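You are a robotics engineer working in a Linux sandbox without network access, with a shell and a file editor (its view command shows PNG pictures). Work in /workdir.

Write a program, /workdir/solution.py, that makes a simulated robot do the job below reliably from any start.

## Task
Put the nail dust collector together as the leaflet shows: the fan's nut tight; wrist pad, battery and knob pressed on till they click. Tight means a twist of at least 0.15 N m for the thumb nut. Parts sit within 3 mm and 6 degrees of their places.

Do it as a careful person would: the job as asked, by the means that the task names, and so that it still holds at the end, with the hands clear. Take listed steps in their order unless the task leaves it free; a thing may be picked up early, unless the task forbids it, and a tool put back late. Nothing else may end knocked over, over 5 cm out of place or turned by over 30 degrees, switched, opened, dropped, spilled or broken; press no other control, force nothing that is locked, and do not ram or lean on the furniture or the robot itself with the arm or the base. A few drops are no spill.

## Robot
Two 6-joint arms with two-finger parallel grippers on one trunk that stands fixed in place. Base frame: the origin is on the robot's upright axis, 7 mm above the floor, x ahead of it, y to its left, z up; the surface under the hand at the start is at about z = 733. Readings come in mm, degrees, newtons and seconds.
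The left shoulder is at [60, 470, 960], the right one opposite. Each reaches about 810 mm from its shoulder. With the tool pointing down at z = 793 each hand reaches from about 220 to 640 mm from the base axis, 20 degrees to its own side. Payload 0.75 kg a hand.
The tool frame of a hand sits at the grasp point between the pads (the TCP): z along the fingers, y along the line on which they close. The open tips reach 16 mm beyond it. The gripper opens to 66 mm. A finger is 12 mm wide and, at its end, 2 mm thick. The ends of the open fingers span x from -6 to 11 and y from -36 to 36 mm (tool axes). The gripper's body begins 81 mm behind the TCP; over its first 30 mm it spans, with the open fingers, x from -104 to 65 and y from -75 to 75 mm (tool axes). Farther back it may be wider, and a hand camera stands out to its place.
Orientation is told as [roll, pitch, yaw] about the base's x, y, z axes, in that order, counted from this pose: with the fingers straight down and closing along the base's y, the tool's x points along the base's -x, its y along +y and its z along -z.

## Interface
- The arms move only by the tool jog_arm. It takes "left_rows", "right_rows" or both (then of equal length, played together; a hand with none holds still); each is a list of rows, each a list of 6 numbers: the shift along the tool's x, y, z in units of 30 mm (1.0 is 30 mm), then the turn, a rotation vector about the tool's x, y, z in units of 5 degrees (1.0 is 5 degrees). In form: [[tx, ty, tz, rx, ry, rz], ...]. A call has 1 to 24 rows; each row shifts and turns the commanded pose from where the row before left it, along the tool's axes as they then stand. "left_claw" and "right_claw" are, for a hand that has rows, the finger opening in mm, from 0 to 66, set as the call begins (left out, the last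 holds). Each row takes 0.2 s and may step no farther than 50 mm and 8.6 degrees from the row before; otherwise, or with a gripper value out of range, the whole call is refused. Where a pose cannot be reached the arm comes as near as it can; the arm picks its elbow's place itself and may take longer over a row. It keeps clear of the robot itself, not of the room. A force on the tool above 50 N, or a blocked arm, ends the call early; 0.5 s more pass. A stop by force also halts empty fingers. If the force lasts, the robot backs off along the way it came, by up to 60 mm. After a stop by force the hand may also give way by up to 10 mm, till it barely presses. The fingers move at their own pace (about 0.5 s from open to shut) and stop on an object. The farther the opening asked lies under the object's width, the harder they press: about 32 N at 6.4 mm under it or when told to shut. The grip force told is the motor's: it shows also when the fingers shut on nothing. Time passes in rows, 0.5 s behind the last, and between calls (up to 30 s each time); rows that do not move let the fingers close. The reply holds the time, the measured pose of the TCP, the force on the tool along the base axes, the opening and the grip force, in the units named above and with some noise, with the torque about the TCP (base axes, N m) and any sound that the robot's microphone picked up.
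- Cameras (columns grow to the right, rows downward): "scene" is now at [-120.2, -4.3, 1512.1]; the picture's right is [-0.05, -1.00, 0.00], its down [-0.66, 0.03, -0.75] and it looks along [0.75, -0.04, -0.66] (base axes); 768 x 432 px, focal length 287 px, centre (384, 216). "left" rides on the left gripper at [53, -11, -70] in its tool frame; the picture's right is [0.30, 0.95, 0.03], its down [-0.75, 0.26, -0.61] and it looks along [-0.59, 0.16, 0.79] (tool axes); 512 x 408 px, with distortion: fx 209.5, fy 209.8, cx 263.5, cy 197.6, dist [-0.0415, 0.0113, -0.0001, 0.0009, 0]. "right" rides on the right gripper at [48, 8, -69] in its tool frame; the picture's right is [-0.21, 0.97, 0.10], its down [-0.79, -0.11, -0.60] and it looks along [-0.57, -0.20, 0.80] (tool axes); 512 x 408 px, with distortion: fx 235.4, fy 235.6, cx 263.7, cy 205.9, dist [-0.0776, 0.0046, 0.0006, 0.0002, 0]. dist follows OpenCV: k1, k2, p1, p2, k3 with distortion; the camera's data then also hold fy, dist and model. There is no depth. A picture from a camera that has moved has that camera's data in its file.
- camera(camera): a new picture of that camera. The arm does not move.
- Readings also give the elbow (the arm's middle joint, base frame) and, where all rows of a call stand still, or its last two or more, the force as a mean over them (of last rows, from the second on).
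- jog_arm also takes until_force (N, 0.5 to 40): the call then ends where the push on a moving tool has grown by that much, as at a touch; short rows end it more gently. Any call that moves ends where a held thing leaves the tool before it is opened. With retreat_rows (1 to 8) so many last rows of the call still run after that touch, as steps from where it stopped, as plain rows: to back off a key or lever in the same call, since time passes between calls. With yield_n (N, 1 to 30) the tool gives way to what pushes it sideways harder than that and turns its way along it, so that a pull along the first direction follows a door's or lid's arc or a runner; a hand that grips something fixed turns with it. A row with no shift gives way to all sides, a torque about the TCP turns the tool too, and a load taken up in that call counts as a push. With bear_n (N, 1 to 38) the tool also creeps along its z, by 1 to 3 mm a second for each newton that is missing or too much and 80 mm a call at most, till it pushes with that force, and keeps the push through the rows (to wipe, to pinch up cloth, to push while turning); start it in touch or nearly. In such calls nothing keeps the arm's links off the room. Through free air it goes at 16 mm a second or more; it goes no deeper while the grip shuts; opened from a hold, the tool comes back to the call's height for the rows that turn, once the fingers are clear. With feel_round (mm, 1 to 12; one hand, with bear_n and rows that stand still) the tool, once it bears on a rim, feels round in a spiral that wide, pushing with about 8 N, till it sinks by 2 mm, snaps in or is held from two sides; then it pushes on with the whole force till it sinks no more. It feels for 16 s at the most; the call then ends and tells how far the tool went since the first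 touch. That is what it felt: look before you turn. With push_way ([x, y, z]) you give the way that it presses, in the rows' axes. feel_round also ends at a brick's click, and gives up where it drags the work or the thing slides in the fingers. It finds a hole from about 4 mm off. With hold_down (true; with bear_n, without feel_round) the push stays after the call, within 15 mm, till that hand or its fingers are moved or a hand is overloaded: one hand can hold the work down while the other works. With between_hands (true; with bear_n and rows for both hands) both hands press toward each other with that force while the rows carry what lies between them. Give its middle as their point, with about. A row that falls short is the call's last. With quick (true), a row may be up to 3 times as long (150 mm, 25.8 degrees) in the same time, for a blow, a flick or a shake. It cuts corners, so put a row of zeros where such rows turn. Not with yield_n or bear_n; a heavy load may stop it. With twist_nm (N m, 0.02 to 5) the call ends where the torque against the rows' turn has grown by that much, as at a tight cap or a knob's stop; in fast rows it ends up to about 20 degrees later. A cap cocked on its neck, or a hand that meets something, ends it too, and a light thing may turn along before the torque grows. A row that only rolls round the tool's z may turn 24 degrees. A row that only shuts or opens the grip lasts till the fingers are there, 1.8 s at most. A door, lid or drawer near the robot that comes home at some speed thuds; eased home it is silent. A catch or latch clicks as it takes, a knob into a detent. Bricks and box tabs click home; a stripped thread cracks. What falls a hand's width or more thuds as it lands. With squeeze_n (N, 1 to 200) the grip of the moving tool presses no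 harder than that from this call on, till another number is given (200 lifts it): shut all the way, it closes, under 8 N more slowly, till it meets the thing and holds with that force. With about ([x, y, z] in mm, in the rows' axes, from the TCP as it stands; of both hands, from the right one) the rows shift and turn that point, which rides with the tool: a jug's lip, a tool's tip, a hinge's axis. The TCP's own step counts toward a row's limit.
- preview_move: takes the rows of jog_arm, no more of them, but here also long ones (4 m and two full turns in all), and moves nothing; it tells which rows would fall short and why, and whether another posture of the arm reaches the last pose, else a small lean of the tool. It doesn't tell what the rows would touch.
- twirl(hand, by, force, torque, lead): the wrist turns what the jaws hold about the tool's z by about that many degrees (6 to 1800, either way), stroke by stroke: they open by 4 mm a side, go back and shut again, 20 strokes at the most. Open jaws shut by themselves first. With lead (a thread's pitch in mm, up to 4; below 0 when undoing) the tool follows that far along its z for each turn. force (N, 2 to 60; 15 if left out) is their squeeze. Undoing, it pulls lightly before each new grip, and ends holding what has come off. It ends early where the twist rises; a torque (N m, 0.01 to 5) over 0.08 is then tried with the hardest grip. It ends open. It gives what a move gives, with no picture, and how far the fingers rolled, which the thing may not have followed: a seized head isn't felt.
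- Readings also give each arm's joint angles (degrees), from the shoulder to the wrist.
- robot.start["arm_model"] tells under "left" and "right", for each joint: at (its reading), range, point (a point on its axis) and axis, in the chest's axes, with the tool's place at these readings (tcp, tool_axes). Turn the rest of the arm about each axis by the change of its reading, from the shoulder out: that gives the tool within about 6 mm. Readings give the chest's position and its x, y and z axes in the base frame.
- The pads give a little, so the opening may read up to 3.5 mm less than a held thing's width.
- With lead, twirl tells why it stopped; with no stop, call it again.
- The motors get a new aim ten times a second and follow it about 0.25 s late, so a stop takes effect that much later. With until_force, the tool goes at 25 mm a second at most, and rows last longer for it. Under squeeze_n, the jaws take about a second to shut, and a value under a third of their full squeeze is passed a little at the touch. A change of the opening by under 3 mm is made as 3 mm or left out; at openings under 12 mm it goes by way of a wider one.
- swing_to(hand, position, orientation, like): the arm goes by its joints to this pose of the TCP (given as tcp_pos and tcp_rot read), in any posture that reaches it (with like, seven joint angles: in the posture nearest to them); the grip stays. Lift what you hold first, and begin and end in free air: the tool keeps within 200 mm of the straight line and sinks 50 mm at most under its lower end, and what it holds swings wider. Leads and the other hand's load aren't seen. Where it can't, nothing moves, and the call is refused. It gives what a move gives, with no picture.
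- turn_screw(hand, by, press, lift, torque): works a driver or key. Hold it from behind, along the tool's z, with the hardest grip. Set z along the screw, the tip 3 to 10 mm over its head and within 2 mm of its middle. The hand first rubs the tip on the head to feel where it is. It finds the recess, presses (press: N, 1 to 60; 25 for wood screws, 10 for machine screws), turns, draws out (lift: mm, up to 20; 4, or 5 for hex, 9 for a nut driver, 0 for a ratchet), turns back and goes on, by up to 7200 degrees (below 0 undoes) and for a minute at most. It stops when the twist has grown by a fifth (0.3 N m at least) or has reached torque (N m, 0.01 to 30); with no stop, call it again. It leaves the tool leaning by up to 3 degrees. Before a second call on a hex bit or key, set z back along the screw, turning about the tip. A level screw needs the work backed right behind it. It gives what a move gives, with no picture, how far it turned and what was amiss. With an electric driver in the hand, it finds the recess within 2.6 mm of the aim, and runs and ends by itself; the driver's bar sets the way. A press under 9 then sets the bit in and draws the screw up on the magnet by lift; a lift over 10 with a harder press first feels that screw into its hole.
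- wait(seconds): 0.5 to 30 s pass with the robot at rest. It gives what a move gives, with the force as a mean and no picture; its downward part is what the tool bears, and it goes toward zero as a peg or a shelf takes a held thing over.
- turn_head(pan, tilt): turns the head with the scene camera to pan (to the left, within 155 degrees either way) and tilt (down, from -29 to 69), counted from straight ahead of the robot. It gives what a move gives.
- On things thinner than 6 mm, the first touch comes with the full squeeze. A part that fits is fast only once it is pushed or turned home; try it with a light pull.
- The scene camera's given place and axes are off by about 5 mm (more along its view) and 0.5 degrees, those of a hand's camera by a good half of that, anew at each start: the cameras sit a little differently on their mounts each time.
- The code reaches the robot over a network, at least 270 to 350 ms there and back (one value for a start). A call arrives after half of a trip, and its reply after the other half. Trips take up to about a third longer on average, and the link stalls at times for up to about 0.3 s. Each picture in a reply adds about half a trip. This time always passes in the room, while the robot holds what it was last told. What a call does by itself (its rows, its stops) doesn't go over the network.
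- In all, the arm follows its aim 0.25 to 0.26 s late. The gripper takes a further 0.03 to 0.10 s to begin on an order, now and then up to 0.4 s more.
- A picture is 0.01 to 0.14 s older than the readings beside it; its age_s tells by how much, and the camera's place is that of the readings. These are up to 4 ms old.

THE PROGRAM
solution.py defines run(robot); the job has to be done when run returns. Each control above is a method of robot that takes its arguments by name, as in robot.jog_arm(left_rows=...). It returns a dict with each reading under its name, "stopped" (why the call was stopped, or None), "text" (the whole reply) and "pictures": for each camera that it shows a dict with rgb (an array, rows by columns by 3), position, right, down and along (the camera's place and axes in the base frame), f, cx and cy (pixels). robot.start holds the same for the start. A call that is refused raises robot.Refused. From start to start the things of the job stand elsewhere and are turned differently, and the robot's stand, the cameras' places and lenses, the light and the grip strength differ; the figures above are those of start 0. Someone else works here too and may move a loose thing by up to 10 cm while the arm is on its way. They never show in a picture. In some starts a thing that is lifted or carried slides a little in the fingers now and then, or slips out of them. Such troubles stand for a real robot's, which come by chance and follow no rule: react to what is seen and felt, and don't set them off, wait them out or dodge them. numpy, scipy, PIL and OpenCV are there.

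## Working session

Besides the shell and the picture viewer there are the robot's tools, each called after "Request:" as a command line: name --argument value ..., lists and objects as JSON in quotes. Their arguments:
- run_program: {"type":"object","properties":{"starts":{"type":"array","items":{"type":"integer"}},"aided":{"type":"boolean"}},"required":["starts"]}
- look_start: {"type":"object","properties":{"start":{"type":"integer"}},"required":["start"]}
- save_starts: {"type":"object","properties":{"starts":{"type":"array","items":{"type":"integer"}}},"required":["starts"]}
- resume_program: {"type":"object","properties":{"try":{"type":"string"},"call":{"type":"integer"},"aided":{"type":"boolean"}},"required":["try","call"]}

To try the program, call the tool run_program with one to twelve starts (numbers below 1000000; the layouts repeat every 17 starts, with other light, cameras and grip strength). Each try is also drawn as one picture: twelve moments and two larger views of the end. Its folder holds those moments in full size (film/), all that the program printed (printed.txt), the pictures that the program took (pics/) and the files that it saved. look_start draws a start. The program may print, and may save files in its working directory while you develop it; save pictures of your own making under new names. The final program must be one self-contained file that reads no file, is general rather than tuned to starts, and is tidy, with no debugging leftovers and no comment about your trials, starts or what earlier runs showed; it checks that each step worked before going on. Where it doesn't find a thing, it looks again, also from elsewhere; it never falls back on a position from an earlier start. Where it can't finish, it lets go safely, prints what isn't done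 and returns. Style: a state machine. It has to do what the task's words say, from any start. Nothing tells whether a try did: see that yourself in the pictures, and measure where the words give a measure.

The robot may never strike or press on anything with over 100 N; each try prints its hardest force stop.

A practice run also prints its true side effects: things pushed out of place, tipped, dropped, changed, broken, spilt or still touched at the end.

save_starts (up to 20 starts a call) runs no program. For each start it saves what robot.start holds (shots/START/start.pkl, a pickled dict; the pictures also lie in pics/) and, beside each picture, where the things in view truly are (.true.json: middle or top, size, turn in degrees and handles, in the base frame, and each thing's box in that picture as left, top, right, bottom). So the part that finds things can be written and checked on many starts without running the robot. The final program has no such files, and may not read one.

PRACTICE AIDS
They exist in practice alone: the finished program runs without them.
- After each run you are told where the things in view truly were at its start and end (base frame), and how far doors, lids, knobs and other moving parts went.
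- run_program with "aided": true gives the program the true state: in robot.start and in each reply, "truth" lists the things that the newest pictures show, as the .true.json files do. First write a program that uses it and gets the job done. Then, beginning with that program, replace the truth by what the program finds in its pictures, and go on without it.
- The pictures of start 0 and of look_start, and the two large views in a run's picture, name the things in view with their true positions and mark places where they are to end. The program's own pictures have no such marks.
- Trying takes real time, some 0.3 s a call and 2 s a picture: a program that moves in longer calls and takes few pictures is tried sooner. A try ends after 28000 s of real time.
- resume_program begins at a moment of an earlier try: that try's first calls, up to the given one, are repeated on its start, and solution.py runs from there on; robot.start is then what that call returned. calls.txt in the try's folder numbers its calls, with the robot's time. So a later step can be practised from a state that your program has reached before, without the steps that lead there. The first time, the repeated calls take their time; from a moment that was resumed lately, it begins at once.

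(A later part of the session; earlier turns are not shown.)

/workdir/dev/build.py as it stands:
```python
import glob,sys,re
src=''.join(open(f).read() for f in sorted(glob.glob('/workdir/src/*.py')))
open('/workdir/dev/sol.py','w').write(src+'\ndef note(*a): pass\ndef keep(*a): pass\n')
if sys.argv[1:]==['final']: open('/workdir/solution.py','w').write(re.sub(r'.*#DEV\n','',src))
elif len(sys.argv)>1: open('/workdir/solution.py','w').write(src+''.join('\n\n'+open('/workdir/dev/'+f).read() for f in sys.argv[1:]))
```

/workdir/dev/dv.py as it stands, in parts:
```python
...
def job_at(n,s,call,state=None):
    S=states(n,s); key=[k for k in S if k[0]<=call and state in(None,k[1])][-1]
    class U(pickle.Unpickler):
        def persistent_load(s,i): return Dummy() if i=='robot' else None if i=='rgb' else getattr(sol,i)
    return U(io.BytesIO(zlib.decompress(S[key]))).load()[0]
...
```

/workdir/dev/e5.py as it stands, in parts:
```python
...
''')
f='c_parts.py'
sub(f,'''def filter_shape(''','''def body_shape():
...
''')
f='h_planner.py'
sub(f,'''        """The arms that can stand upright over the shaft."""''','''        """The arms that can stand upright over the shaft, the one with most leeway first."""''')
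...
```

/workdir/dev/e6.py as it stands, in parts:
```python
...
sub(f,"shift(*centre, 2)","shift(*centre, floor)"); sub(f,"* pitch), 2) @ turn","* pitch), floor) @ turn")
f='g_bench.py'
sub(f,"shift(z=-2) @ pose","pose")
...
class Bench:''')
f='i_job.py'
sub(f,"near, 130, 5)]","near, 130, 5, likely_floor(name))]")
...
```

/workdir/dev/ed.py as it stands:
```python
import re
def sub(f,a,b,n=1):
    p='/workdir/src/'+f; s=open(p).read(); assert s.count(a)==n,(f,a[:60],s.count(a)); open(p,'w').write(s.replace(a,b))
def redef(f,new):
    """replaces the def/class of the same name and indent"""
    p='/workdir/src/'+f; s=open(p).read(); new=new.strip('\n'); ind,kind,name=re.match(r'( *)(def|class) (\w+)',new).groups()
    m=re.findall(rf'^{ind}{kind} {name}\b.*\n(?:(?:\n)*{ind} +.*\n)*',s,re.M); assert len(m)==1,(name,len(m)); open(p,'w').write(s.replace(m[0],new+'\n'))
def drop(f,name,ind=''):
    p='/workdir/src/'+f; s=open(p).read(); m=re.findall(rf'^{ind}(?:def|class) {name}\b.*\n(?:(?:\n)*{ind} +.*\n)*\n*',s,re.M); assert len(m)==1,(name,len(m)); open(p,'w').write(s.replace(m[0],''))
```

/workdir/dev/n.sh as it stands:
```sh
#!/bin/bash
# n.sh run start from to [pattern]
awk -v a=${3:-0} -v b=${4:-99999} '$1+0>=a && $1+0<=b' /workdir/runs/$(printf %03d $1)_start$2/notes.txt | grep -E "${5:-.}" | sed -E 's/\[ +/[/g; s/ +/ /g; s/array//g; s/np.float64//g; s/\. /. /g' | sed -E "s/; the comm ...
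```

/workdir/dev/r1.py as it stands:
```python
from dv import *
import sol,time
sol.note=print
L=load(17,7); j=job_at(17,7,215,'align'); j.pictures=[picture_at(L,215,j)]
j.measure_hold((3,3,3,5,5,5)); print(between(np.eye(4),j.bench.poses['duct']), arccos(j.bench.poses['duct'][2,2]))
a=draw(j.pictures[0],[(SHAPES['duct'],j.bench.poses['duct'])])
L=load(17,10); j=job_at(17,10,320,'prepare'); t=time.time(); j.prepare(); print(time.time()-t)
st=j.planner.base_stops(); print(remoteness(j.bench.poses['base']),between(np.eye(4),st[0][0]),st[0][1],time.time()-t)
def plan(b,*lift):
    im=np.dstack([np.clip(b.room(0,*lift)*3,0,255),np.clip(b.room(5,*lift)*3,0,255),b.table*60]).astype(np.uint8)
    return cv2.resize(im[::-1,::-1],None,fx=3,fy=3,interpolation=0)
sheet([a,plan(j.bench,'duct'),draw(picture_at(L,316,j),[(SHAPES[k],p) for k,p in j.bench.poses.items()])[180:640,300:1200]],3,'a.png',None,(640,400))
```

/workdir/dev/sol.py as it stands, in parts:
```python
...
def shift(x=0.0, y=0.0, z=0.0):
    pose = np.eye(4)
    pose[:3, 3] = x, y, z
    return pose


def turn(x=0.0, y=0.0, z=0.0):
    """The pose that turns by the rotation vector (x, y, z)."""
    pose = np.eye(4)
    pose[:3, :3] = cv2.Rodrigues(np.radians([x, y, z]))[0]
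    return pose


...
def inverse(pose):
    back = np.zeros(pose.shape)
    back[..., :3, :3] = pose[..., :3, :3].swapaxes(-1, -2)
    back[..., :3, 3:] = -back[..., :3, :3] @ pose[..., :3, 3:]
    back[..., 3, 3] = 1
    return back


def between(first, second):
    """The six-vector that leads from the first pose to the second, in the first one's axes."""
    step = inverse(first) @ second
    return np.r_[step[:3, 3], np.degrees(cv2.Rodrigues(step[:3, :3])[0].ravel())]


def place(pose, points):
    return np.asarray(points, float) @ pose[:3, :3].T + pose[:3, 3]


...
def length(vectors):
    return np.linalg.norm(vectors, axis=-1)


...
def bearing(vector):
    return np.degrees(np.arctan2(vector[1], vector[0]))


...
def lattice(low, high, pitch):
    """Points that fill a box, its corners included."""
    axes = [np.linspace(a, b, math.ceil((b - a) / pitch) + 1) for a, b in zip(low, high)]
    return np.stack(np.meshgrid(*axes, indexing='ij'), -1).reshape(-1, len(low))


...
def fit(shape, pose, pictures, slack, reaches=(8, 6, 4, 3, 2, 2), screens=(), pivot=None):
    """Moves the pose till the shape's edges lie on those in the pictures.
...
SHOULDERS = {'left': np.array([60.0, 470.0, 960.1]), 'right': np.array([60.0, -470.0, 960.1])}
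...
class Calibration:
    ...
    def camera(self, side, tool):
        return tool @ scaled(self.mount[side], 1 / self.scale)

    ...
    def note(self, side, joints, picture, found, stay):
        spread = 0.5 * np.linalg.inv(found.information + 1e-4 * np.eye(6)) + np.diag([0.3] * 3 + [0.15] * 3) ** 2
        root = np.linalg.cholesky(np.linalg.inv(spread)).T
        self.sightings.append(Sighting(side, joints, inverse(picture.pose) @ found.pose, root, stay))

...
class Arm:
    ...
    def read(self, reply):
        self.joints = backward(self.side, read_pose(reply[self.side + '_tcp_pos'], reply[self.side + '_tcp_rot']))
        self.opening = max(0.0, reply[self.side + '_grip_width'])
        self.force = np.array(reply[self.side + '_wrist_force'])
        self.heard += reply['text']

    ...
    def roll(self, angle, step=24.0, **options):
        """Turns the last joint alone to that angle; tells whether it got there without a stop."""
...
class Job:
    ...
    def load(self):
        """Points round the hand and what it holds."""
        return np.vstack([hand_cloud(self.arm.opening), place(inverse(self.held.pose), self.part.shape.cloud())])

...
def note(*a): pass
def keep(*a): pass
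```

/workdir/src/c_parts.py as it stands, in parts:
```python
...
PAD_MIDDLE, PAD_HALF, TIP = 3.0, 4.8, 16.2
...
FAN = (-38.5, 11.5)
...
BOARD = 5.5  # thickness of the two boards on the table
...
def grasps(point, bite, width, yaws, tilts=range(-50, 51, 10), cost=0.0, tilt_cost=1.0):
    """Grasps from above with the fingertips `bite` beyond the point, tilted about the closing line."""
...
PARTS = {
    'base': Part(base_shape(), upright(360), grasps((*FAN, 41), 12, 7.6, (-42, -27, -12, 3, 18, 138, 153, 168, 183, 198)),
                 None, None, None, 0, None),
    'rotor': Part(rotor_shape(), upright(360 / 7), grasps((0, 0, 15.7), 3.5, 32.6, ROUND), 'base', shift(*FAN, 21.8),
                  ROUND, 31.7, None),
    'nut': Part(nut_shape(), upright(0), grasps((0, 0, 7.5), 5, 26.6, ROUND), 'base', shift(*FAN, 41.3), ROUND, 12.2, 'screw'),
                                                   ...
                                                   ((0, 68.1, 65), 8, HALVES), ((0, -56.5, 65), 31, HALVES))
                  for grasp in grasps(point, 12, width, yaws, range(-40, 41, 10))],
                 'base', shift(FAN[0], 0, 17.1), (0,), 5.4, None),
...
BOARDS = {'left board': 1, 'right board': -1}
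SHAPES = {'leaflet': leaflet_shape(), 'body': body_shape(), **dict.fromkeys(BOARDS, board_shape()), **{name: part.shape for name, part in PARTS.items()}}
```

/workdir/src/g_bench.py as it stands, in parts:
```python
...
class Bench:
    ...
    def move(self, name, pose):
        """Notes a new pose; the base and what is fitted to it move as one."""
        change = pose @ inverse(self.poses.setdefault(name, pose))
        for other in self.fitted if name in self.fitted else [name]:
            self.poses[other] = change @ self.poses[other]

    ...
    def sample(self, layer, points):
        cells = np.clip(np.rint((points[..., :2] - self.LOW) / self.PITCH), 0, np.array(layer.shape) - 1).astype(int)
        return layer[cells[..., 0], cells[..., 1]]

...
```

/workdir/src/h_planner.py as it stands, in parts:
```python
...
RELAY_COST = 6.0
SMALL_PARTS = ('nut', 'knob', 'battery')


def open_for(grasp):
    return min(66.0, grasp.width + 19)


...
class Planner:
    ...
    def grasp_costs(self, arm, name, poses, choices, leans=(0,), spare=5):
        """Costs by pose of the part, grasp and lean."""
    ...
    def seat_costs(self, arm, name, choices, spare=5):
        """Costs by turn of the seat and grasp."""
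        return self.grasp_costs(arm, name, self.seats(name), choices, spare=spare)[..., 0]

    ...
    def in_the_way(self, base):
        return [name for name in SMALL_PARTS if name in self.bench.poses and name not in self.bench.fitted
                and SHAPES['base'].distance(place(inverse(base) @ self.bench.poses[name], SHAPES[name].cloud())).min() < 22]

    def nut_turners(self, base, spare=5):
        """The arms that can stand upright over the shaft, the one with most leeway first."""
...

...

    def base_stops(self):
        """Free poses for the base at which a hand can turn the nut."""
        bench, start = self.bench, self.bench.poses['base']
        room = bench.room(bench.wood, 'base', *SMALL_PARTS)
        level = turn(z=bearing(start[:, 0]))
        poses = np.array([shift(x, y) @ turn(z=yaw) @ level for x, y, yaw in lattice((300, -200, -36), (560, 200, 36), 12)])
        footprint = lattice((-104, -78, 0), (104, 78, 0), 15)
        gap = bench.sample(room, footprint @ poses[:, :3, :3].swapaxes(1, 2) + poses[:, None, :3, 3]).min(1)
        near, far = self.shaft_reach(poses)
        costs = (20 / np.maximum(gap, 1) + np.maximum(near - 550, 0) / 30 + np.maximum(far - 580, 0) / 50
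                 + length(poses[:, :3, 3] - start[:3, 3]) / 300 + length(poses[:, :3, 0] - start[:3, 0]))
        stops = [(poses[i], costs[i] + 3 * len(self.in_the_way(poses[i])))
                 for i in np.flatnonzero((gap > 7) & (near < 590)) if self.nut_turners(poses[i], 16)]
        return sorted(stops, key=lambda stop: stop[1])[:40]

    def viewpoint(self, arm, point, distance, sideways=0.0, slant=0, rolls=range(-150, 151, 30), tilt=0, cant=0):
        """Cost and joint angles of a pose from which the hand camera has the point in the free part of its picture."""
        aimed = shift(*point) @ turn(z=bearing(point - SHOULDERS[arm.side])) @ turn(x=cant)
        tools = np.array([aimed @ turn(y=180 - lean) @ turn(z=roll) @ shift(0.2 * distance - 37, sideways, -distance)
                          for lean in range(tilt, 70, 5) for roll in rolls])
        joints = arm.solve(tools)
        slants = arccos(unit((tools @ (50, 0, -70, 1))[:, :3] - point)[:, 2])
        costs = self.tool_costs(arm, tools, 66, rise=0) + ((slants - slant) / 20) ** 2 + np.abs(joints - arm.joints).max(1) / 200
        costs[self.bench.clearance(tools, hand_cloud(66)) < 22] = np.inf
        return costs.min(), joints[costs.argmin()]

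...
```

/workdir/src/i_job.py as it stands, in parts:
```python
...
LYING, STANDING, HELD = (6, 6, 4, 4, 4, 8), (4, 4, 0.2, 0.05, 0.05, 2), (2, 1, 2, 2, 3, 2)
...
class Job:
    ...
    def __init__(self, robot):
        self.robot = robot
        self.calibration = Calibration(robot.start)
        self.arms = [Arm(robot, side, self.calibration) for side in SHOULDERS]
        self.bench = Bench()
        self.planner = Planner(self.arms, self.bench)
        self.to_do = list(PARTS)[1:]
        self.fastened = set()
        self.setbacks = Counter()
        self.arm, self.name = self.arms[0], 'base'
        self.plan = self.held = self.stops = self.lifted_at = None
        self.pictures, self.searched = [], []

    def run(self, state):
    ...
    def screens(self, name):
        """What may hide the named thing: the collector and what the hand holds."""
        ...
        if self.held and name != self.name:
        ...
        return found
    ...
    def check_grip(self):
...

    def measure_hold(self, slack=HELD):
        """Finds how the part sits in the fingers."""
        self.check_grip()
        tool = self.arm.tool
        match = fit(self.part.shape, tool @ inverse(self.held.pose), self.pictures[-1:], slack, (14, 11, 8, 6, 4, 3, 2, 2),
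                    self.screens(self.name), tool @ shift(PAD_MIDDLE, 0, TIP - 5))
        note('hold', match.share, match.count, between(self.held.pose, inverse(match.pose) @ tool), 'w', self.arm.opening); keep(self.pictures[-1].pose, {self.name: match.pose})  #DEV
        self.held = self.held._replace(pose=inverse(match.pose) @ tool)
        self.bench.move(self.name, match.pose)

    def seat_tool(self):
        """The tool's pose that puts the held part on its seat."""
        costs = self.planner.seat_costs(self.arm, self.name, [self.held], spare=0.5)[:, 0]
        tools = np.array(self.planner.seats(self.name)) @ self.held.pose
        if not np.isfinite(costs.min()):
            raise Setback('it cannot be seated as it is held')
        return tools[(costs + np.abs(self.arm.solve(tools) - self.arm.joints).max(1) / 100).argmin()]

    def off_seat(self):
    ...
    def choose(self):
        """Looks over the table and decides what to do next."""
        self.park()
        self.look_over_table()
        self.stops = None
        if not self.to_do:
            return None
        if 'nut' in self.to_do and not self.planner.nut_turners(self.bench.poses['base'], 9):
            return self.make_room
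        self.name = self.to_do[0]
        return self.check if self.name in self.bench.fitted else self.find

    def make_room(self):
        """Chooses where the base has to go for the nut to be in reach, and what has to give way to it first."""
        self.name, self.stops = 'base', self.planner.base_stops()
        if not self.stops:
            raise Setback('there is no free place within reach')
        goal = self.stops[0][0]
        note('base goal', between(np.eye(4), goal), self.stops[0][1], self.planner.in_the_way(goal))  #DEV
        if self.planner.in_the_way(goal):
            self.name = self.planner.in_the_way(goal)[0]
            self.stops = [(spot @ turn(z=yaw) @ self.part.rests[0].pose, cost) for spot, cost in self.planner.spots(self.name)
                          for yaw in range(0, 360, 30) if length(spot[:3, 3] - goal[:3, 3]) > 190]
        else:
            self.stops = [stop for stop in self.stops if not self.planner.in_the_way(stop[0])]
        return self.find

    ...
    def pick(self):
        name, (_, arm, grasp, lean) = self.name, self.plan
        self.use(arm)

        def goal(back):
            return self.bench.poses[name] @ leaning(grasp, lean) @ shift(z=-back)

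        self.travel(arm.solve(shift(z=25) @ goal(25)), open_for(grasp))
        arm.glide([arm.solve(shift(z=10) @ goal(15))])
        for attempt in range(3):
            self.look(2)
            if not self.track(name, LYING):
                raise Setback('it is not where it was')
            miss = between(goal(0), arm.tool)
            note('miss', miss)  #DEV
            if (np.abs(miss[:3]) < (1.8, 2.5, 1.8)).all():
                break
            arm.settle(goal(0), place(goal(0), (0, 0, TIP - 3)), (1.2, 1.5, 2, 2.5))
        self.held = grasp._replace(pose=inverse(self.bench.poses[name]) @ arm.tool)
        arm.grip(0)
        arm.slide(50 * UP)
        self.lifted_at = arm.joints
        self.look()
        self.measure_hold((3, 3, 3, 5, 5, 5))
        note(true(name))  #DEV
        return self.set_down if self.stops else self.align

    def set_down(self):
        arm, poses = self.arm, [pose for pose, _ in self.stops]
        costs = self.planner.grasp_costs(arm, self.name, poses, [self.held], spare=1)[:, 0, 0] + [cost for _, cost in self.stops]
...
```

```bash
cd /workdir/dev; cat >> ed.py <<'E'
_redef=redef
def redef(f,new):
    """several defs: those that do not exist yet go in beside their neighbour"""
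    s=open('/workdir/src/'+f).read(); new=new.strip('\n'); ind=re.match(' *',new).group()
    names=re.findall(rf'^{ind}(?:def|class) (\w+)',new,re.M)
    old=[m for n in names for m in re.findall(rf'^{ind}(?:def|class) {n}\b.*\n(?:(?:\n)*{ind} +.*\n)*',s,re.M)]; assert old,names
    for m in old[1:]: s=re.sub(r'\n\n?'*0+r'\n+'+re.escape(m),'\n',s,1)
    assert s.count(old[0])==1,names; open('/workdir/src/'+f,'w').write(s.replace(old[0],new+'\n'))
E
cat > p.py <<'E'
from ed import *
redef('h_planner.py','''
    def margins(self, name, poses, room):
        """For each pose, how much of the surface is free round the part."""
        cloud = place(poses[0], SHAPES[name].cloud())
        corners = cloud[cv2.convexHull(np.rint(cloud[:, :2]).astype(np.int32), returnPoints=False)[:, 0]]
        rim = np.vstack([np.linspace(a, b, int(length(b - a) / 12) + 1, False) for a, b in zip(corners, np.roll(corners, 1, 0))])
        points = place(inverse(poses[0]), np.vstack([rim, (rim[::3] + rim.mean(0)) / 2]))
        return self.bench.sample(room, points @ poses[:, :3, :3].swapaxes(1, 2) + poses[:, None, :3, 3]).min(1)

    def free_stops(self, name):
        """Free poses for the part on the table or a board, in easy reach of one arm or of both, each with a cost."""
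        surfaces = [(self.bench.room(height, name), height, cost) for height, cost in ((0, 0), (BOARD, 1.5))]
        spots, stops = np.array([shift(x, y) for x, y in lattice((240, -480), (660, 480), 15)]), []
        for rest, yaw, (room, height, cost) in itertools.product(PARTS[name].rests, range(0, 360, 20), surfaces):
            poses = spots @ shift(z=height) @ turn(z=yaw) @ rest.pose
            margins = self.margins(name, poses, room)
            poses, costs = poses[margins > 7], cost + 20 / margins[margins > 7]
            for best in {(costs + length(poses[:, :2, 3] - handy) / 80).argmin() for handy in HANDY_PLACES if len(poses)}:
                stops.append((poses[best], costs[best]))
        return stops

    def relay_stops(self, name):
        """Poses on the table from which the part can be taken straight to its seat."""
        part, stops = PARTS[name], self.free_stops(name)
        onward = np.full(len(stops), np.inf)
        for arm in self.arms if stops else ():
            costs = self.seat_costs(arm, name, part.grasps).min(0) + [grasp.cost for grasp in part.grasps]
            best = costs.argsort()[:16]
            picks = self.grasp_costs(arm, name, [pose for pose, _ in stops], [part.grasps[i] for i in best], spare=10)
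            onward = np.minimum(onward, (picks[..., 0] + costs[best]).min(1))
        return [(pose, cost + more + RELAY_COST) for (pose, cost), more in zip(stops, onward) if np.isfinite(more)]
''')
redef('h_planner.py','''
    def base_stops(self):
        """Free poses for the base at which a hand can turn the nut, the best first."""
        bench, start = self.bench, self.bench.poses['base']
        turns = np.array([turn(z=bearing(start[:, 0]) + yaw) for yaw in range(-90, 91, 10)])
        poses = np.vstack([shift(x, y) @ turns for x, y in lattice((300, -200), (560, 200), 12)])
        margins = self.margins('base', poses, bench.room(0, 'base', *SMALL_PARTS))
        costs = (20 / np.maximum(margins, 1) + remoteness(poses) + length(poses[:, :3, 3] - start[:3, 3]) / 500
                 + length(poses[:, :3, 0] - start[:3, 0]) / 2)
        stops = [(poses[i], costs[i] + 3 * len(self.in_the_way(poses[i])))
                 for i in np.argsort(np.where(margins > 7, costs, np.inf))[:300] if margins[i] > 7 and self.nut_turners(poses[i], 16)]
        return sorted(stops, key=lambda stop: stop[1])[:60]
''')
sub('h_planner.py','''def open_for(''','''def remoteness(bases):
    """The cost of working on a base at these poses."""
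    near, far = np.sort([length((bases @ shift(*FAN))[..., :2, 3] - shoulder[:2]) for shoulder in SHOULDERS.values()], 0)
    return np.maximum(near - 550, 0) / 30 + np.maximum(far - 580, 0) / 40


def open_for(''')
sub('h_planner.py',"SMALL_PARTS = ('nut', 'knob', 'battery')\n","SMALL_PARTS = ('nut', 'knob', 'battery')\nHANDY_PLACES = ((300, 0), (350, 150), (350, -150), (420, 400), (420, -400), (560, 250), (560, -250))\n")
sub('c_parts.py','grasps(point, 12, width, yaws, range(-40, 41, 10))','grasps(point, 12, width, yaws)')
redef('g_bench.py','''
    def footprint(self, name, shadow=False):
        """The cells that the thing covers; with shadow, also those that it hides from the scene camera."""
        points, eye = place(self.poses[name], SHAPES[name].cloud()), self.overview.eye
        if shadow:
            points = np.vstack([points, eye + (points - eye) * (eye[2] / (eye[2] - points[:, 2:]))])
        hull = cv2.convexHull(np.rint((points[:, :2] - self.LOW) / self.PITCH).astype(np.int32)[:, ::-1].copy())
        return cv2.polylines(cv2.fillConvexPoly(np.zeros_like(self.wood), hull, 1), [hull], True, 1, 6 if shadow else 2)

    def room(self, height, *lifted):
        """For each cell, how far the table (or, at their height, the boards) is free round it once those things are lifted."""
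        free = self.wood | self.slate
        for name in sorted(self.poses.keys() - BOARDS.keys(), key=lambda name: name not in lifted):
            free[self.footprint(name, name in lifted) > 0] = name in lifted
        free &= np.any([self.footprint(name) for name in BOARDS], 0) == (height > 0)
        return cv2.distanceTransform(np.pad(free & self.table, 1), cv2.DIST_L2, 5)[1:-1, 1:-1] * self.PITCH
''')
sub('i_job.py','''            self.stops = [(spot @ turn(z=yaw) @ self.part.rests[0].pose, cost) for spot, cost in self.planner.spots(self.name)
                          for yaw in range(0, 360, 30) if length(spot[:3, 3] - goal[:3, 3]) > 190]''','''            self.stops = [stop for stop in self.planner.free_stops(self.name) if length(stop[0][:3, 3] - goal[:3, 3]) > 190]''')
redef('i_job.py','''
    def measure_hold(self, slack=HELD):
        """Finds how the part sits in the fingers."""
        self.check_grip()
        pose, pinch = self.arm.tool @ inverse(self.held.pose), self.arm.tool @ shift(PAD_MIDDLE, 0, TIP - 5)
        best = None
        for lean, swing in sorted(itertools.product((0, -6, 6, -12, 12), (0, -6, 6, -15, 15, -28, 28)), key=length):
            match = fit(self.part.shape, pinch @ turn(lean, swing) @ inverse(pinch) @ pose, self.pictures[-1:], slack,
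                        (20, 14, 11, 8, 6, 4, 3, 2, 2), self.screens(self.name), pinch)
            if not best or match.share > best.share + 0.05:
                best = match
            if best.share > 0.62:
                break
            slack = (5, 2, 5, 4, 4, 5)
        note('hold', lean, swing, best.share, best.count, between(self.held.pose, inverse(best.pose) @ self.arm.tool), 'w', self.arm.opening); keep(self.pictures[-1].pose, {self.name: best.pose})  #DEV
        self.held = self.held._replace(pose=inverse(best.pose) @ self.arm.tool)
        self.bench.move(self.name, best.pose)
''')
E
python p.py && python build.py && python r1.py
```

```text
hold 12 28 0.5555555555555556 171 [-2.82 -0.55  0.5  -5.08 -3.72 -0.51] w 7.0
[497.96 336.07  47.41   2.14   7.26 136.28] 5.908238611798974
relay inf 9.07566782846072 40
plan 9.07566782846072 left tilt 0.0 lean 0 at [56.5 -2.  69.2]
0.5286266803741455
3.560987257455805 [335.45 -58.82   0.     0.     0.    81.25] 2.613636466636375 0.6553518772125244
```

View /workdir/pics/a.png

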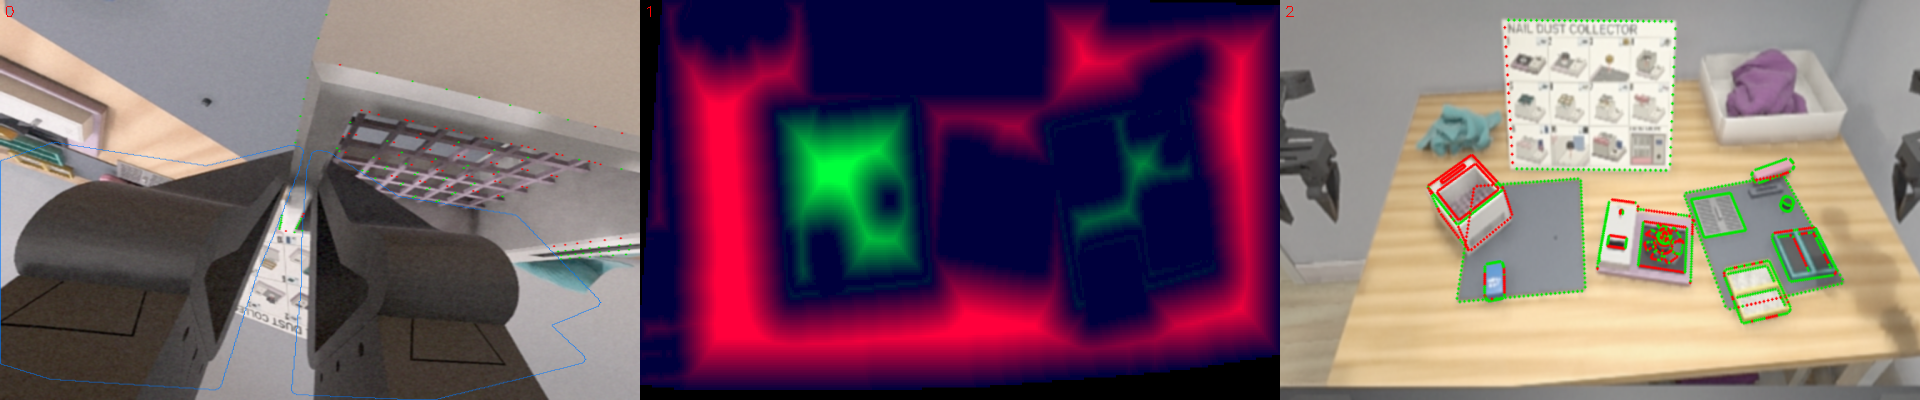

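```bash
cd /workdir/dev; cat > p.py <<'E'
from ed import *
sub('i_job.py','''        if 'nut' in self.to_do and not self.planner.nut_turners(self.bench.poses['base'], 9):
            return self.make_room
''','''        if 'nut' in self.to_do and self.planner.base_too_far():
            return self.make_room
''')
sub('h_planner.py','''    def viewpoint(''','''    def base_too_far(self):
        """Whether no hand can turn the nut, or the bare base could stand much handier."""
        base = self.bench.poses['base']
        return not self.nut_turners(base, 9) or (
            self.bench.fitted == ['base'] and any(cost < remoteness(base) - 0.5 for _, cost in self.base_stops()))

    def viewpoint(''')
sub('i_job.py','''        return self.set_down if self.stops else self.align


def run''','''        self.tries += 1
        if self.name != 'base' and (self.tries > 2 or not np.isfinite(self.planner.seat_costs(arm, self.name, [self.held], 0.5).min())):
            self.stops = self.planner.relay_stops(self.name) + [(pose, cost + 30) for pose, cost in self.planner.free_stops(self.name)]
        return self.set_down if self.stops else self.align


def run''')
sub('i_job.py','self.lifted_at = arm.joints\n','self.lifted_at, self.tries = arm.joints, 0\n')
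sub('i_job.py','''self.stops = self.lifted_at = None
''','''self.stops = self.lifted_at = None
        self.tries = 0
''')
E
python p.py && python build.py hook.py
```

```text
(no output)
```

Request:
run_program --starts '[0,3,7]' --aided true

```text
start 0: the program ran to its end; ended at 261 s after 97 calls; force stops 0; side effects: dc fan is still touched; picture: runs/018_start0/film.png
truly, at the start (base frame, mm): dust collector base middle [526.0, 29.0, 759.0], turned -168.0 degrees; black fan rotor middle [584.0, 183.0, 748.0], turned -47.0 degrees; white fan duct middle [508.0, 364.0, 777.0], turned 47.0 degrees; teal carbon filter middle [477.0, -335.0, 746.0], turned 8.0 degrees; yellow pleated filter middle [435.0, -205.0, 746.0], turned 104.0 degrees; metal grille middle [615.0, -144.0, 746.0], turned 116.0 degrees; thumb nut middle [403.0, 164.0, 739.0], turned -66.0 degrees; pink wrist pad middle [627.0, -289.0, 756.0], turned -76.0 degrees; blue battery pack middle [389.0, 451.0, 750.0], turned -170.0 degrees; black speed knob middle [690.0, -240.0, 741.0], turned -60.0 degrees; duct board middle [499.0, 330.0, 740.0], turned -103.0 degrees
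truly, at the end (base frame, mm): dust collector base middle [422.0, -71.0, 769.0], turned -33.0 degrees; black fan rotor middle [317.0, 125.0, 761.0], turned -32.0 degrees; white fan duct middle [508.0, 364.0, 777.0], turned 47.0 degrees; teal carbon filter middle [477.0, -335.0, 746.0], turned 8.0 degrees; yellow pleated filter middle [438.0, -217.0, 746.0], turned 103.0 degrees; metal grille middle [615.0, -144.0, 746.0], turned 116.0 degrees; thumb nut middle [403.0, 164.0, 739.0], turned -66.0 degrees; pink wrist pad middle [627.0, -289.0, 756.0], turned -76.0 degrees; blue battery pack middle [389.0, 451.0, 750.0], turned -170.0 degrees; black speed knob middle [690.0, -240.0, 741.0], turned -60.0 degrees; duct board middle [499.0, 330.0, 740.0], turned -103.0 degrees; filter board middle [514.0, -249.0, 742.0], turned -76.0 degrees
base: stopped in row 10 (left hand): the held thing left the tool; the commanded pose is now the measured one
base: it is not in the fingers
rotor: the collector is not where it was
rotor: the collector is not where it was
rotor: the collector is not where it was
rotor: out of reach
rotor: out of reach

start 3: the program ran to its end; ended at 655 s after 272 calls; force stops 0; side effects: none; picture: runs/018_start3/film.png
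truly, at the start (base frame, mm): dust collector base middle [443.0, -115.0, 770.0], turned 3.0 degrees; black fan rotor middle [472.0, 108.0, 759.0], turned 43.0 degrees; white fan duct middle [520.0, 298.0, 787.0], turned -117.0 degrees; teal carbon filter middle [411.0, -445.0, 757.0], turned 9.0 degrees; yellow pleated filter middle [517.0, -273.0, 757.0], turned 98.0 degrees; metal grille middle [407.0, -315.0, 757.0], turned -174.0 degrees; thumb nut middle [318.0, 83.0, 756.0], turned -83.0 degrees; pink wrist pad middle [569.0, -411.0, 767.0], turned 100.0 degrees; blue battery pack middle [351.0, 178.0, 761.0], turned -177.0 degrees; black speed knob middle [512.0, -436.0, 758.0], turned 179.0 degrees; duct board middle [392.0, 202.0, 751.0], turned -86.0 degrees; filter board middle [462.0, -363.0, 753.0], turned -81.0 degrees; leaflet middle [715.0, -21.0, 877.0], turned -84.0 degrees
truly, at the end (base frame, mm): dust collector base middle [418.0, -52.0, 770.0], turned -16.0 degrees; black fan rotor middle [385.0, -31.0, 775.0], turned -17.0 degrees; white fan duct middle [520.0, 298.0, 787.0], turned -117.0 degrees; teal carbon filter middle [411.0, -445.0, 757.0], turned 9.0 degrees; yellow pleated filter middle [517.0, -273.0, 757.0], turned 98.0 degrees; metal grille middle [407.0, -315.0, 757.0], turned -174.0 degrees; thumb nut middle [385.0, -31.0, 791.0], turned 45.0 degrees; pink wrist pad middle [569.0, -411.0, 767.0], turned 100.0 degrees; blue battery pack middle [351.0, 178.0, 761.0], turned -177.0 degrees; black speed knob middle [512.0, -436.0, 758.0], turned 179.0 degrees; filter board middle [462.0, -363.0, 753.0], turned -81.0 degrees; duct board middle [392.0, 201.0, 751.0], turned -86.0 degrees
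nut: stopped in row 13 (left hand): the held thing left the tool; the commanded pose is now the measured one
nut: it is not in the fingers
nut: it is not on the shaft
nut: the collector is not where it was
base: there is no free place within reach
base: there is no free place within reach
base: there is no free place within reach
base: there is no free place within reach
base: there is no free place within reach

start 7: the program ran to its end; ended at 623 s after 239 calls; force stops 0; side effects: none; picture: runs/018_start7/film.png
truly, at the start (base frame, mm): dust collector base middle [368.0, -100.0, 772.0], turned 108.0 degrees; black fan rotor middle [578.0, 143.0, 761.0], turned 144.0 degrees; white fan duct middle [488.0, 333.0, 789.0], turned 140.0 degrees; teal carbon filter middle [381.0, -331.0, 759.0], turned -166.0 degrees; yellow pleated filter middle [425.0, -468.0, 759.0], turned -77.0 degrees; metal grille middle [546.0, -219.0, 758.0], turned -69.0 degrees; thumb nut middle [378.0, 127.0, 758.0], turned 135.0 degrees; pink wrist pad middle [550.0, -299.0, 767.0], turned 161.0 degrees; blue battery pack middle [341.0, 181.0, 763.0], turned -32.0 degrees; black speed knob middle [667.0, -406.0, 754.0], turned -105.0 degrees; duct board middle [465.0, 215.0, 753.0], turned -89.0 degrees; filter board middle [485.0, -379.0, 755.0], turned -76.0 degrees
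truly, at the end (base frame, mm): dust collector base middle [333.0, -64.0, 772.0], turned 91.0 degrees; black fan rotor middle [323.0, -100.0, 777.0], turned 101.0 degrees; white fan duct middle [488.0, 333.0, 789.0], turned 140.0 degrees; teal carbon filter middle [381.0, -331.0, 759.0], turned -166.0 degrees; yellow pleated filter middle [425.0, -468.0, 759.0], turned -77.0 degrees; metal grille middle [546.0, -219.0, 758.0], turned -69.0 degrees; thumb nut middle [323.0, -101.0, 793.0], turned -3.0 degrees; pink wrist pad middle [550.0, -299.0, 767.0], turned 161.0 degrees; blue battery pack middle [341.0, 181.0, 763.0], turned -32.0 degrees; black speed knob middle [667.0, -406.0, 754.0], turned -105.0 degrees; filter board middle [485.0, -379.0, 755.0], turned -76.0 degrees; duct board middle [465.0, 215.0, 753.0], turned -89.0 degrees
base: out of reach
nut: the collector is not where it was
nut: the collector is not where it was
nut: the collector is not where it was
base: there is no free place within reach
base: there is no free place within reach
base: there is no free place within reach
base: there is no free place within reach
```

```bash
cd /workdir/dev; W=150 ./n.sh 18 0 28 85 | grep -v "moved [01]\|== \|miss\|settled"; echo; W=150 ./n.sh 18 3 28 62 "base goal|plan|hold|name|set down|SETB"; W=130 ./n.sh 18 3 62 300 "SETB|follow|recognise base|nut at 0.[0-4]|track base 0.[0-5]"; echo;  W=150 ./n.sh 18 7 28 70 "base goal|plan|hold|name|set down|SETB";  W=130 ./n.sh 18 7 70 300 "SETB|follow|recognise base|track base 0.[0-5]"
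```

```text
28 recognise base 0.98 265 330 [531.1 32.1 0.5 0.4 0 -167.1] moved 23.31
30 recognise base 0.96 274 361 [531.9 31.7 0.3 0.1 -0.1 -167.1] moved 23.47
30 calibrated 731.76 206.64 {'name': 'dust collector base', 'centre': [526.0, 29.0, 759.0], 'size': [207.0, 157.0, 53.0], 'yaw': -168.0, 'tilt': 0, 'f
33 follow [0.91, 0.92, 0.62, 0.42] [-1.6 7.9 0 0 0 -0.5]
33 base goal [359.1 0 0 0 0 102.8] 1.93 []
35 recognise base 0.93 334 343 [531.4 31.4 -0.8 -0.3 -0.1 -167.3] moved 22.60
37 track base 0.95 0.95 279 all 0.93 615 [-0.1 0.2 0.2 -0.2 0.1 0 ]
37 plan 6.49 left tilt 40.00 lean 0 at [-34.8 8.2 42.6]
42 track base 0.86 0.86 162 all 0.85 162 [0 0 0.7 0.4 -0.2 0 ]
45 track base 0.78 0.78 139 all 0.75 302 [-0.2 0 0 -0.1 -0.1 0 ]
48 hold 0 6 0.81 113 [3.2 0.1 1. 1.6 -17.2 -0.7] w 7.00
48 {'name': 'dust collector base', 'centre': [527.0, 29.0, 792.0], 'size': [207.0, 157.0, 53.0], 'yaw': -168.0, 'tilt': 16, 'foot_top_z': [730.0, 854.
48 set down 3.11 [359.1 0 0 0 0 102.8]
50 SETBACK stopped in row 10 (left hand): the held thing left the tool
50 SETBACK it is not in the fingers
55 follow [0.14, 0.79, 0.66, 0.45] [128.7 78.8 -24.2 -19.5 7.8 136.8]
57 recognise rotor 0.73 159 159 [590.4 187.5 5.1 0.3 -0.1 4.6] moved 9.25
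59 track rotor 0.80 0.80 157 all 0.78 316 [0.1 0.7 1.1 0.1 0.3 0 ]
59 plan 2.84 left tilt 20.00 lean 0 at [-7.2 0 28. ]
62 track rotor 0.75 0.75 148 all 0.75 464 [-0.1 -0.3 -0.3 0 -0.2 0 ]
64 track rotor 0.70 0.70 138 all 0.74 443 [0.1 -0.1 0 -0.2 0 0 ]
67 hold 0 0 0.75 118 [-0.4 0.7 0.3 0.2 -0.3 -0.1] w 33.20
67 {'name': 'black fan rotor', 'centre': [583.0, 182.0, 798.0], 'size': [87.0, 88.0, 19.0], 'yaw': -48.0, 'tilt': 0, 'foot_top_z': [788.0, 808.0]}
69 hold 0 0 0.71 119 [0.1 -0.1 0 -0.1 -0.2 -0.2] w 33.20
69 track base 0.29 0.33 153 all 0.32 152 [-9.6 -9.7 0 0 0 -3.9]
69 recognise base 0.29 164 290 [429.8 -82.1 0 0 0 -30.9] moved 6.62
69 SETBACK the collector is not where it was
73 follow [0.79, 0.79, 0.67, 0.51] [-0.2 0 0 0 0 0 ]
75 hold 0 0 0.73 119 [0 0 0 0 0 -0.1] w 33.20
75 track base 0.30 0.31 161 all 0.29 161 [-2. -7.4 0 0 0 1.8]
75 recognise base 0.30 160 290 [429.5 -81.9 0 0 0 -30.9] moved 6.64
75 SETBACK the collector is not where it was
79 follow [0.8, 0.8, 0.67, 0.46] [-0.2 0 0 0 0 0 ]
81 hold 0 0 0.73 119 [0 0.1 0 0.1 0 -0.1] w 33.20
81 track base 0.31 0.32 155 all 0.32 154 [-8.6 -3.7 0 0 0 -2.4]
81 recognise base 0.31 162 290 [429.6 -82.4 0 0 0 -31. ] moved 6.97
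81 SETBACK the collector is not where it was
85 follow [0.79, 0.79, 0.68, 0.47] [-0.2 0 0 0 0 0 ]
85 set down 9.18 [315. 135. 0 0 0 20.]

31 calibrated 743.01 202.53 {'name': 'dust collector base', 'centre': [443.0, -115.0, 770.0], 'size': [202.0, 153.0, 52.0], 'yaw': 3.0, 'tilt': 0, 'fo
34 base goal [430 -47.1 0 0 0 3.4] 1.63 []
39 plan 2.90 right tilt 10.00 lean 0 at [-36.4 12.2 46.3]
51 hold 0 0 0.86 120 [2.9 -0.2 -0.6 1.9 -14.9 3.2] w 7.00
51 {'name': 'dust collector base', 'centre': [439.0, -116.0, 799.0], 'size': [202.0, 153.0, 52.0], 'yaw': 6.0, 'tilt': 16, 'foot_top_z': [742.0, 856.0
51 set down 2.18 [430 -47.1 0 0 0 3.4]
53 hold 0 0 0.70 140 [2.6 -1.2 -0.4 -4.4 -14.6 -7.2] w 7.00
58 {'name': 'dust collector base', 'centre': [425.0, -54.0, 770.0], 'size': [202.0, 153.0, 52.0], 'yaw': -7.0, 'tilt': 0, 'foot_top_z': [744.0, 796.0]
63 follow [0.92, 0.92, 0.54, 0.48] [-2.9 -4.7 0 0 0 -10.5]
84 track base 0.31 0.96 170 all 0.96 170 [0 -8. 0.2 0 0 -10.2]
105 follow [0.87, 0.86, 0.51, 0.35] [-3.1 3. 0 0 0 -0.1]
119 SETBACK stopped in row 13 (left hand): the held thing left the tool
119 SETBACK it is not in the fingers
123 follow [0.86, 0.87, 0.52, 0.52] [-2.8 3.1 -0.4 0 0 -0.1]
247 track base 0.14 0.60 139 all 0.57 139 [-5.6 -1.8 0 0 0 -7. ]
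247 nut at 0.32 [0 -0.2 1.7]
247 SETBACK it is not on the shaft
253 follow [0.44, 0.91, 0.51, 0.45] [0.5 -1.2 -0.7 0 0 0.8]
255 track base 0.41 0.42 220 all 0.43 220 [-4. 7.2 0.1 0 0 1. ]
255 recognise base 0.88 274 296 [423.1 -52.2 0.1 0 0 -15.7] moved 5.32
255 track base 0.18 0.26 209 all 0.28 210 [-13.5 5.8 0.3 0 0 1.3]
255 SETBACK the collector is not where it was
260 follow [0.36, 0.92, 0.49, 0.45] [0.3 -0.6 -0.5 0 0 0.8]
260 SETBACK there is no free place within reach
263 follow [0.33, 0.92, 0.48, 0.45] [0.3 -0.6 -0.5 -0.1 0 0.8]
263 SETBACK there is no free place within reach
266 follow [0.37, 0.91, 0.52, 0.46] [0.3 -0.6 -0.5 0 0 0.8]
266 SETBACK there is no free place within reach
269 follow [0.35, 0.91, 0.49, 0.46] [0.3 -0.6 -0.5 0 0 0.8]
269 SETBACK there is no free place within reach
272 follow [0.34, 0.91, 0.48, 0.47] [0.3 -0.6 -0.5 0 0 0.8]
272 SETBACK there is no free place within reach

29 calibrated 745.61 200.62 {'name': 'dust collector base', 'centre': [368.0, -100.0, 772.0], 'size': [201.0, 152.0, 52.0], 'yaw': 108.0, 'tilt': 0, '
32 base goal [359.1 -58.8 0 0 0 17.9] 1.87 []
36 plan 2.86 right tilt 0.00 lean 0 at [-41.5 11.3 45.2]
46 hold 0 0 0.67 105 [-3.2 0.4 1.1 0.8 16.5 0.3] w 7.00
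46 {'name': 'dust collector base', 'centre': [366.0, -106.0, 799.0], 'size': [201.0, 152.0, 52.0], 'yaw': 109.0, 'tilt': 17, 'foot_top_z': [743.0, 854
46 set down 2.45 [359.1 -58.8 0 0 0 17.9]
49 hold 0 -6 0.68 114 [-2. 0.8 -0.7 1.7 14.7 -6.1] w 7.00
51 SETBACK out of reach
56 set down 2.83 [323.6 -58.8 0 0 0 87.9]
58 hold 0 0 0.70 111 [-2.6 1. -1.3 3. 13.3 -4.6] w 7.00
62 {'name': 'dust collector base', 'centre': [323.0, -57.0, 772.0], 'size': [201.0, 152.0, 52.0], 'yaw': 89.0, 'tilt': 0, 'foot_top_z': [746.0, 798.0]
106 follow [0.89, 0.89, 0.52, 0.35] [-3.5 5. 0 0 0 0.3]
210 track base 0.23 0.44 146 all 0.45 146 [-5.9 3.7 0.1 0 0 -2.7]
210 recognise base 0.70 204 328 [335. -65.3 0.1 0 0 90.5] moved 2.42
210 track base 0.15 0.24 108 all 0.22 107 [13.6 2.4 0.1 0 0 -2. ]
210 SETBACK the collector is not where it was
216 follow [0.3, 0.89, 0.34, 0.5] [-3.4 5. -1.3 -0.1 0 -0.5]
218 track base 0.26 0.35 119 all 0.38 118 [1.8 -13. 0 0 0 -3.5]
218 recognise base 0.84 239 288 [334.8 -65.5 0 0 0 90.7] moved 2.74
218 track base 0.20 0.31 115 all 0.32 115 [3.9 0.6 0.2 0 0 3.1]
218 SETBACK the collector is not where it was
223 follow [0.38, 0.89, 0.34, 0.51] [-0.6 1.3 -1.6 -0.1 0 -0.5]
225 recognise base 0.83 224 290 [334.7 -65.2 0 0 0 90.7] moved 2.57
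225 SETBACK the collector is not where it was
230 follow [0.19, 0.89, 0.34, 0.5] [-0.2 -0.1 -4.3 -0.1 0 -0.5]
230 SETBACK there is no free place within reach
233 follow [0.19, 0.89, 0.36, 0.51] [-0.2 -0.1 -4.3 -0.1 0 -0.5]
233 SETBACK there is no free place within reach
236 follow [0.19, 0.89, 0.34, 0.5] [-0.2 -0.1 -4.3 -0.1 0 -0.5]
236 SETBACK there is no free place within reach
239 follow [0.19, 0.89, 0.35, 0.49] [-0.2 -0.1 -4.3 -0.1 0 -0.5]
239 SETBACK there is no free place within reach
```

View /workdir/runs/018_start0/film.png

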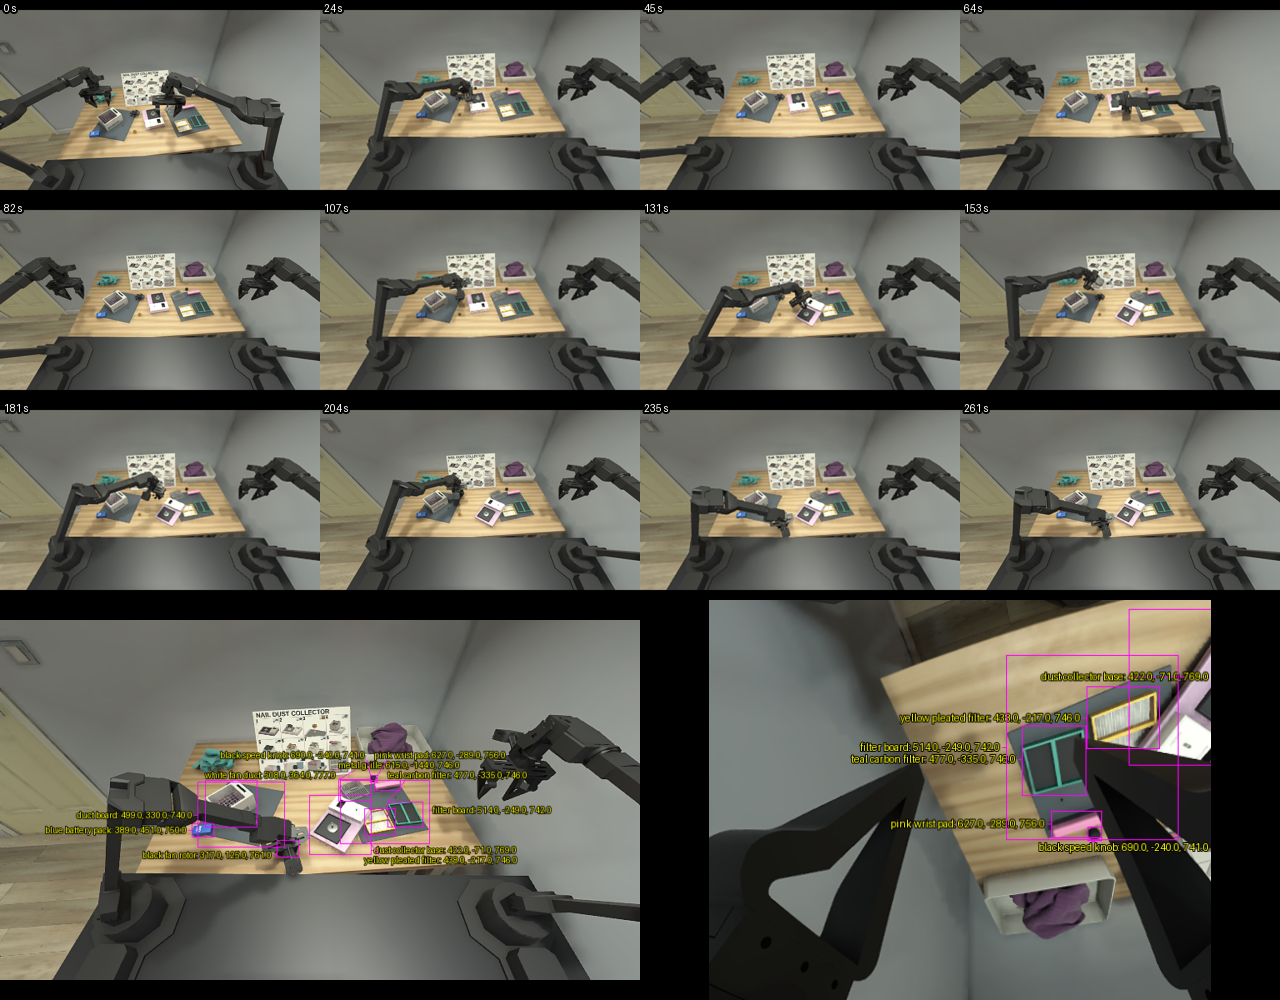

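```bash
cd /workdir/dev; python - <<'E'
from dv import *
for c in(150,210,230):
    R=job_at(18,7,c).bench.poses['base'][:3,:3]; print(c,np.abs(R.T@R-np.eye(3)).max())
for s,cs in((0,range(44,52)),(3,range(47,60))):
    L=load(18,s)
    for i in cs:
        o=L[i][2]; side='left' if s==0 else 'right'
        if side+'_wrist_force' in o: print(s,i,o[side+'_wrist_force'],o[side+'_moment'],o[side+'_grip_width'])
E
python lay.py >/dev/null
```

```text
150 6.376925366846642e-05
210 0.5008916240668096
230 10.071239604919526
0 44 [0.4, -0.5, 0.9] [0.1, 0.01, 0.05] 26.9
0 46 [1.4, -0.5, 1.8] [0.27, -0.06, 0.07] 7.0
0 47 [5.3, -5.4, -5.4] [-0.1, -0.15, -0.05] 7.0
0 49 [-0.2, 0.4, -5.3] [0.14, -0.12, 0.0] 6.6
0 50 [-0.1, -1.0, 0.0] [0.08, 0.04, 0.01] 0.0
0 51 [-2.3, 2.4, -0.5] [-0.14, -0.07, 0.04] 0.0
3 47 [1.2, -0.2, 2.1] [-0.08, 0.09, -0.05] 26.9
3 49 [-0.2, 0.0, 1.2] [-0.02, 0.09, 0.04] 7.0
3 50 [0.1, 0.7, -8.1] [0.22, 0.07, -0.01] 7.0
3 52 [-2.8, -4.9, -3.4] [0.05, 0.23, -0.09] 7.0
3 54 [3.5, 4.2, -7.0] [0.05, 0.02, -0.18] 7.0
3 55 [-0.3, -1.0, 1.4] [0.21, 0.04, 0.01] 7.0
3 56 [-1.9, 0.1, -1.5] [0.14, 0.09, -0.07] 7.0
3 57 [-0.5, 1.6, -1.1] [0.1, -0.11, -0.12] 7.0
3 58 [-2.7, -4.5, 11.5] [0.28, 0.01, -0.02] 7.0
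3 59 [-1.7, -1.8, 1.6] [-0.01, -0.06, -0.03] 26.2
```

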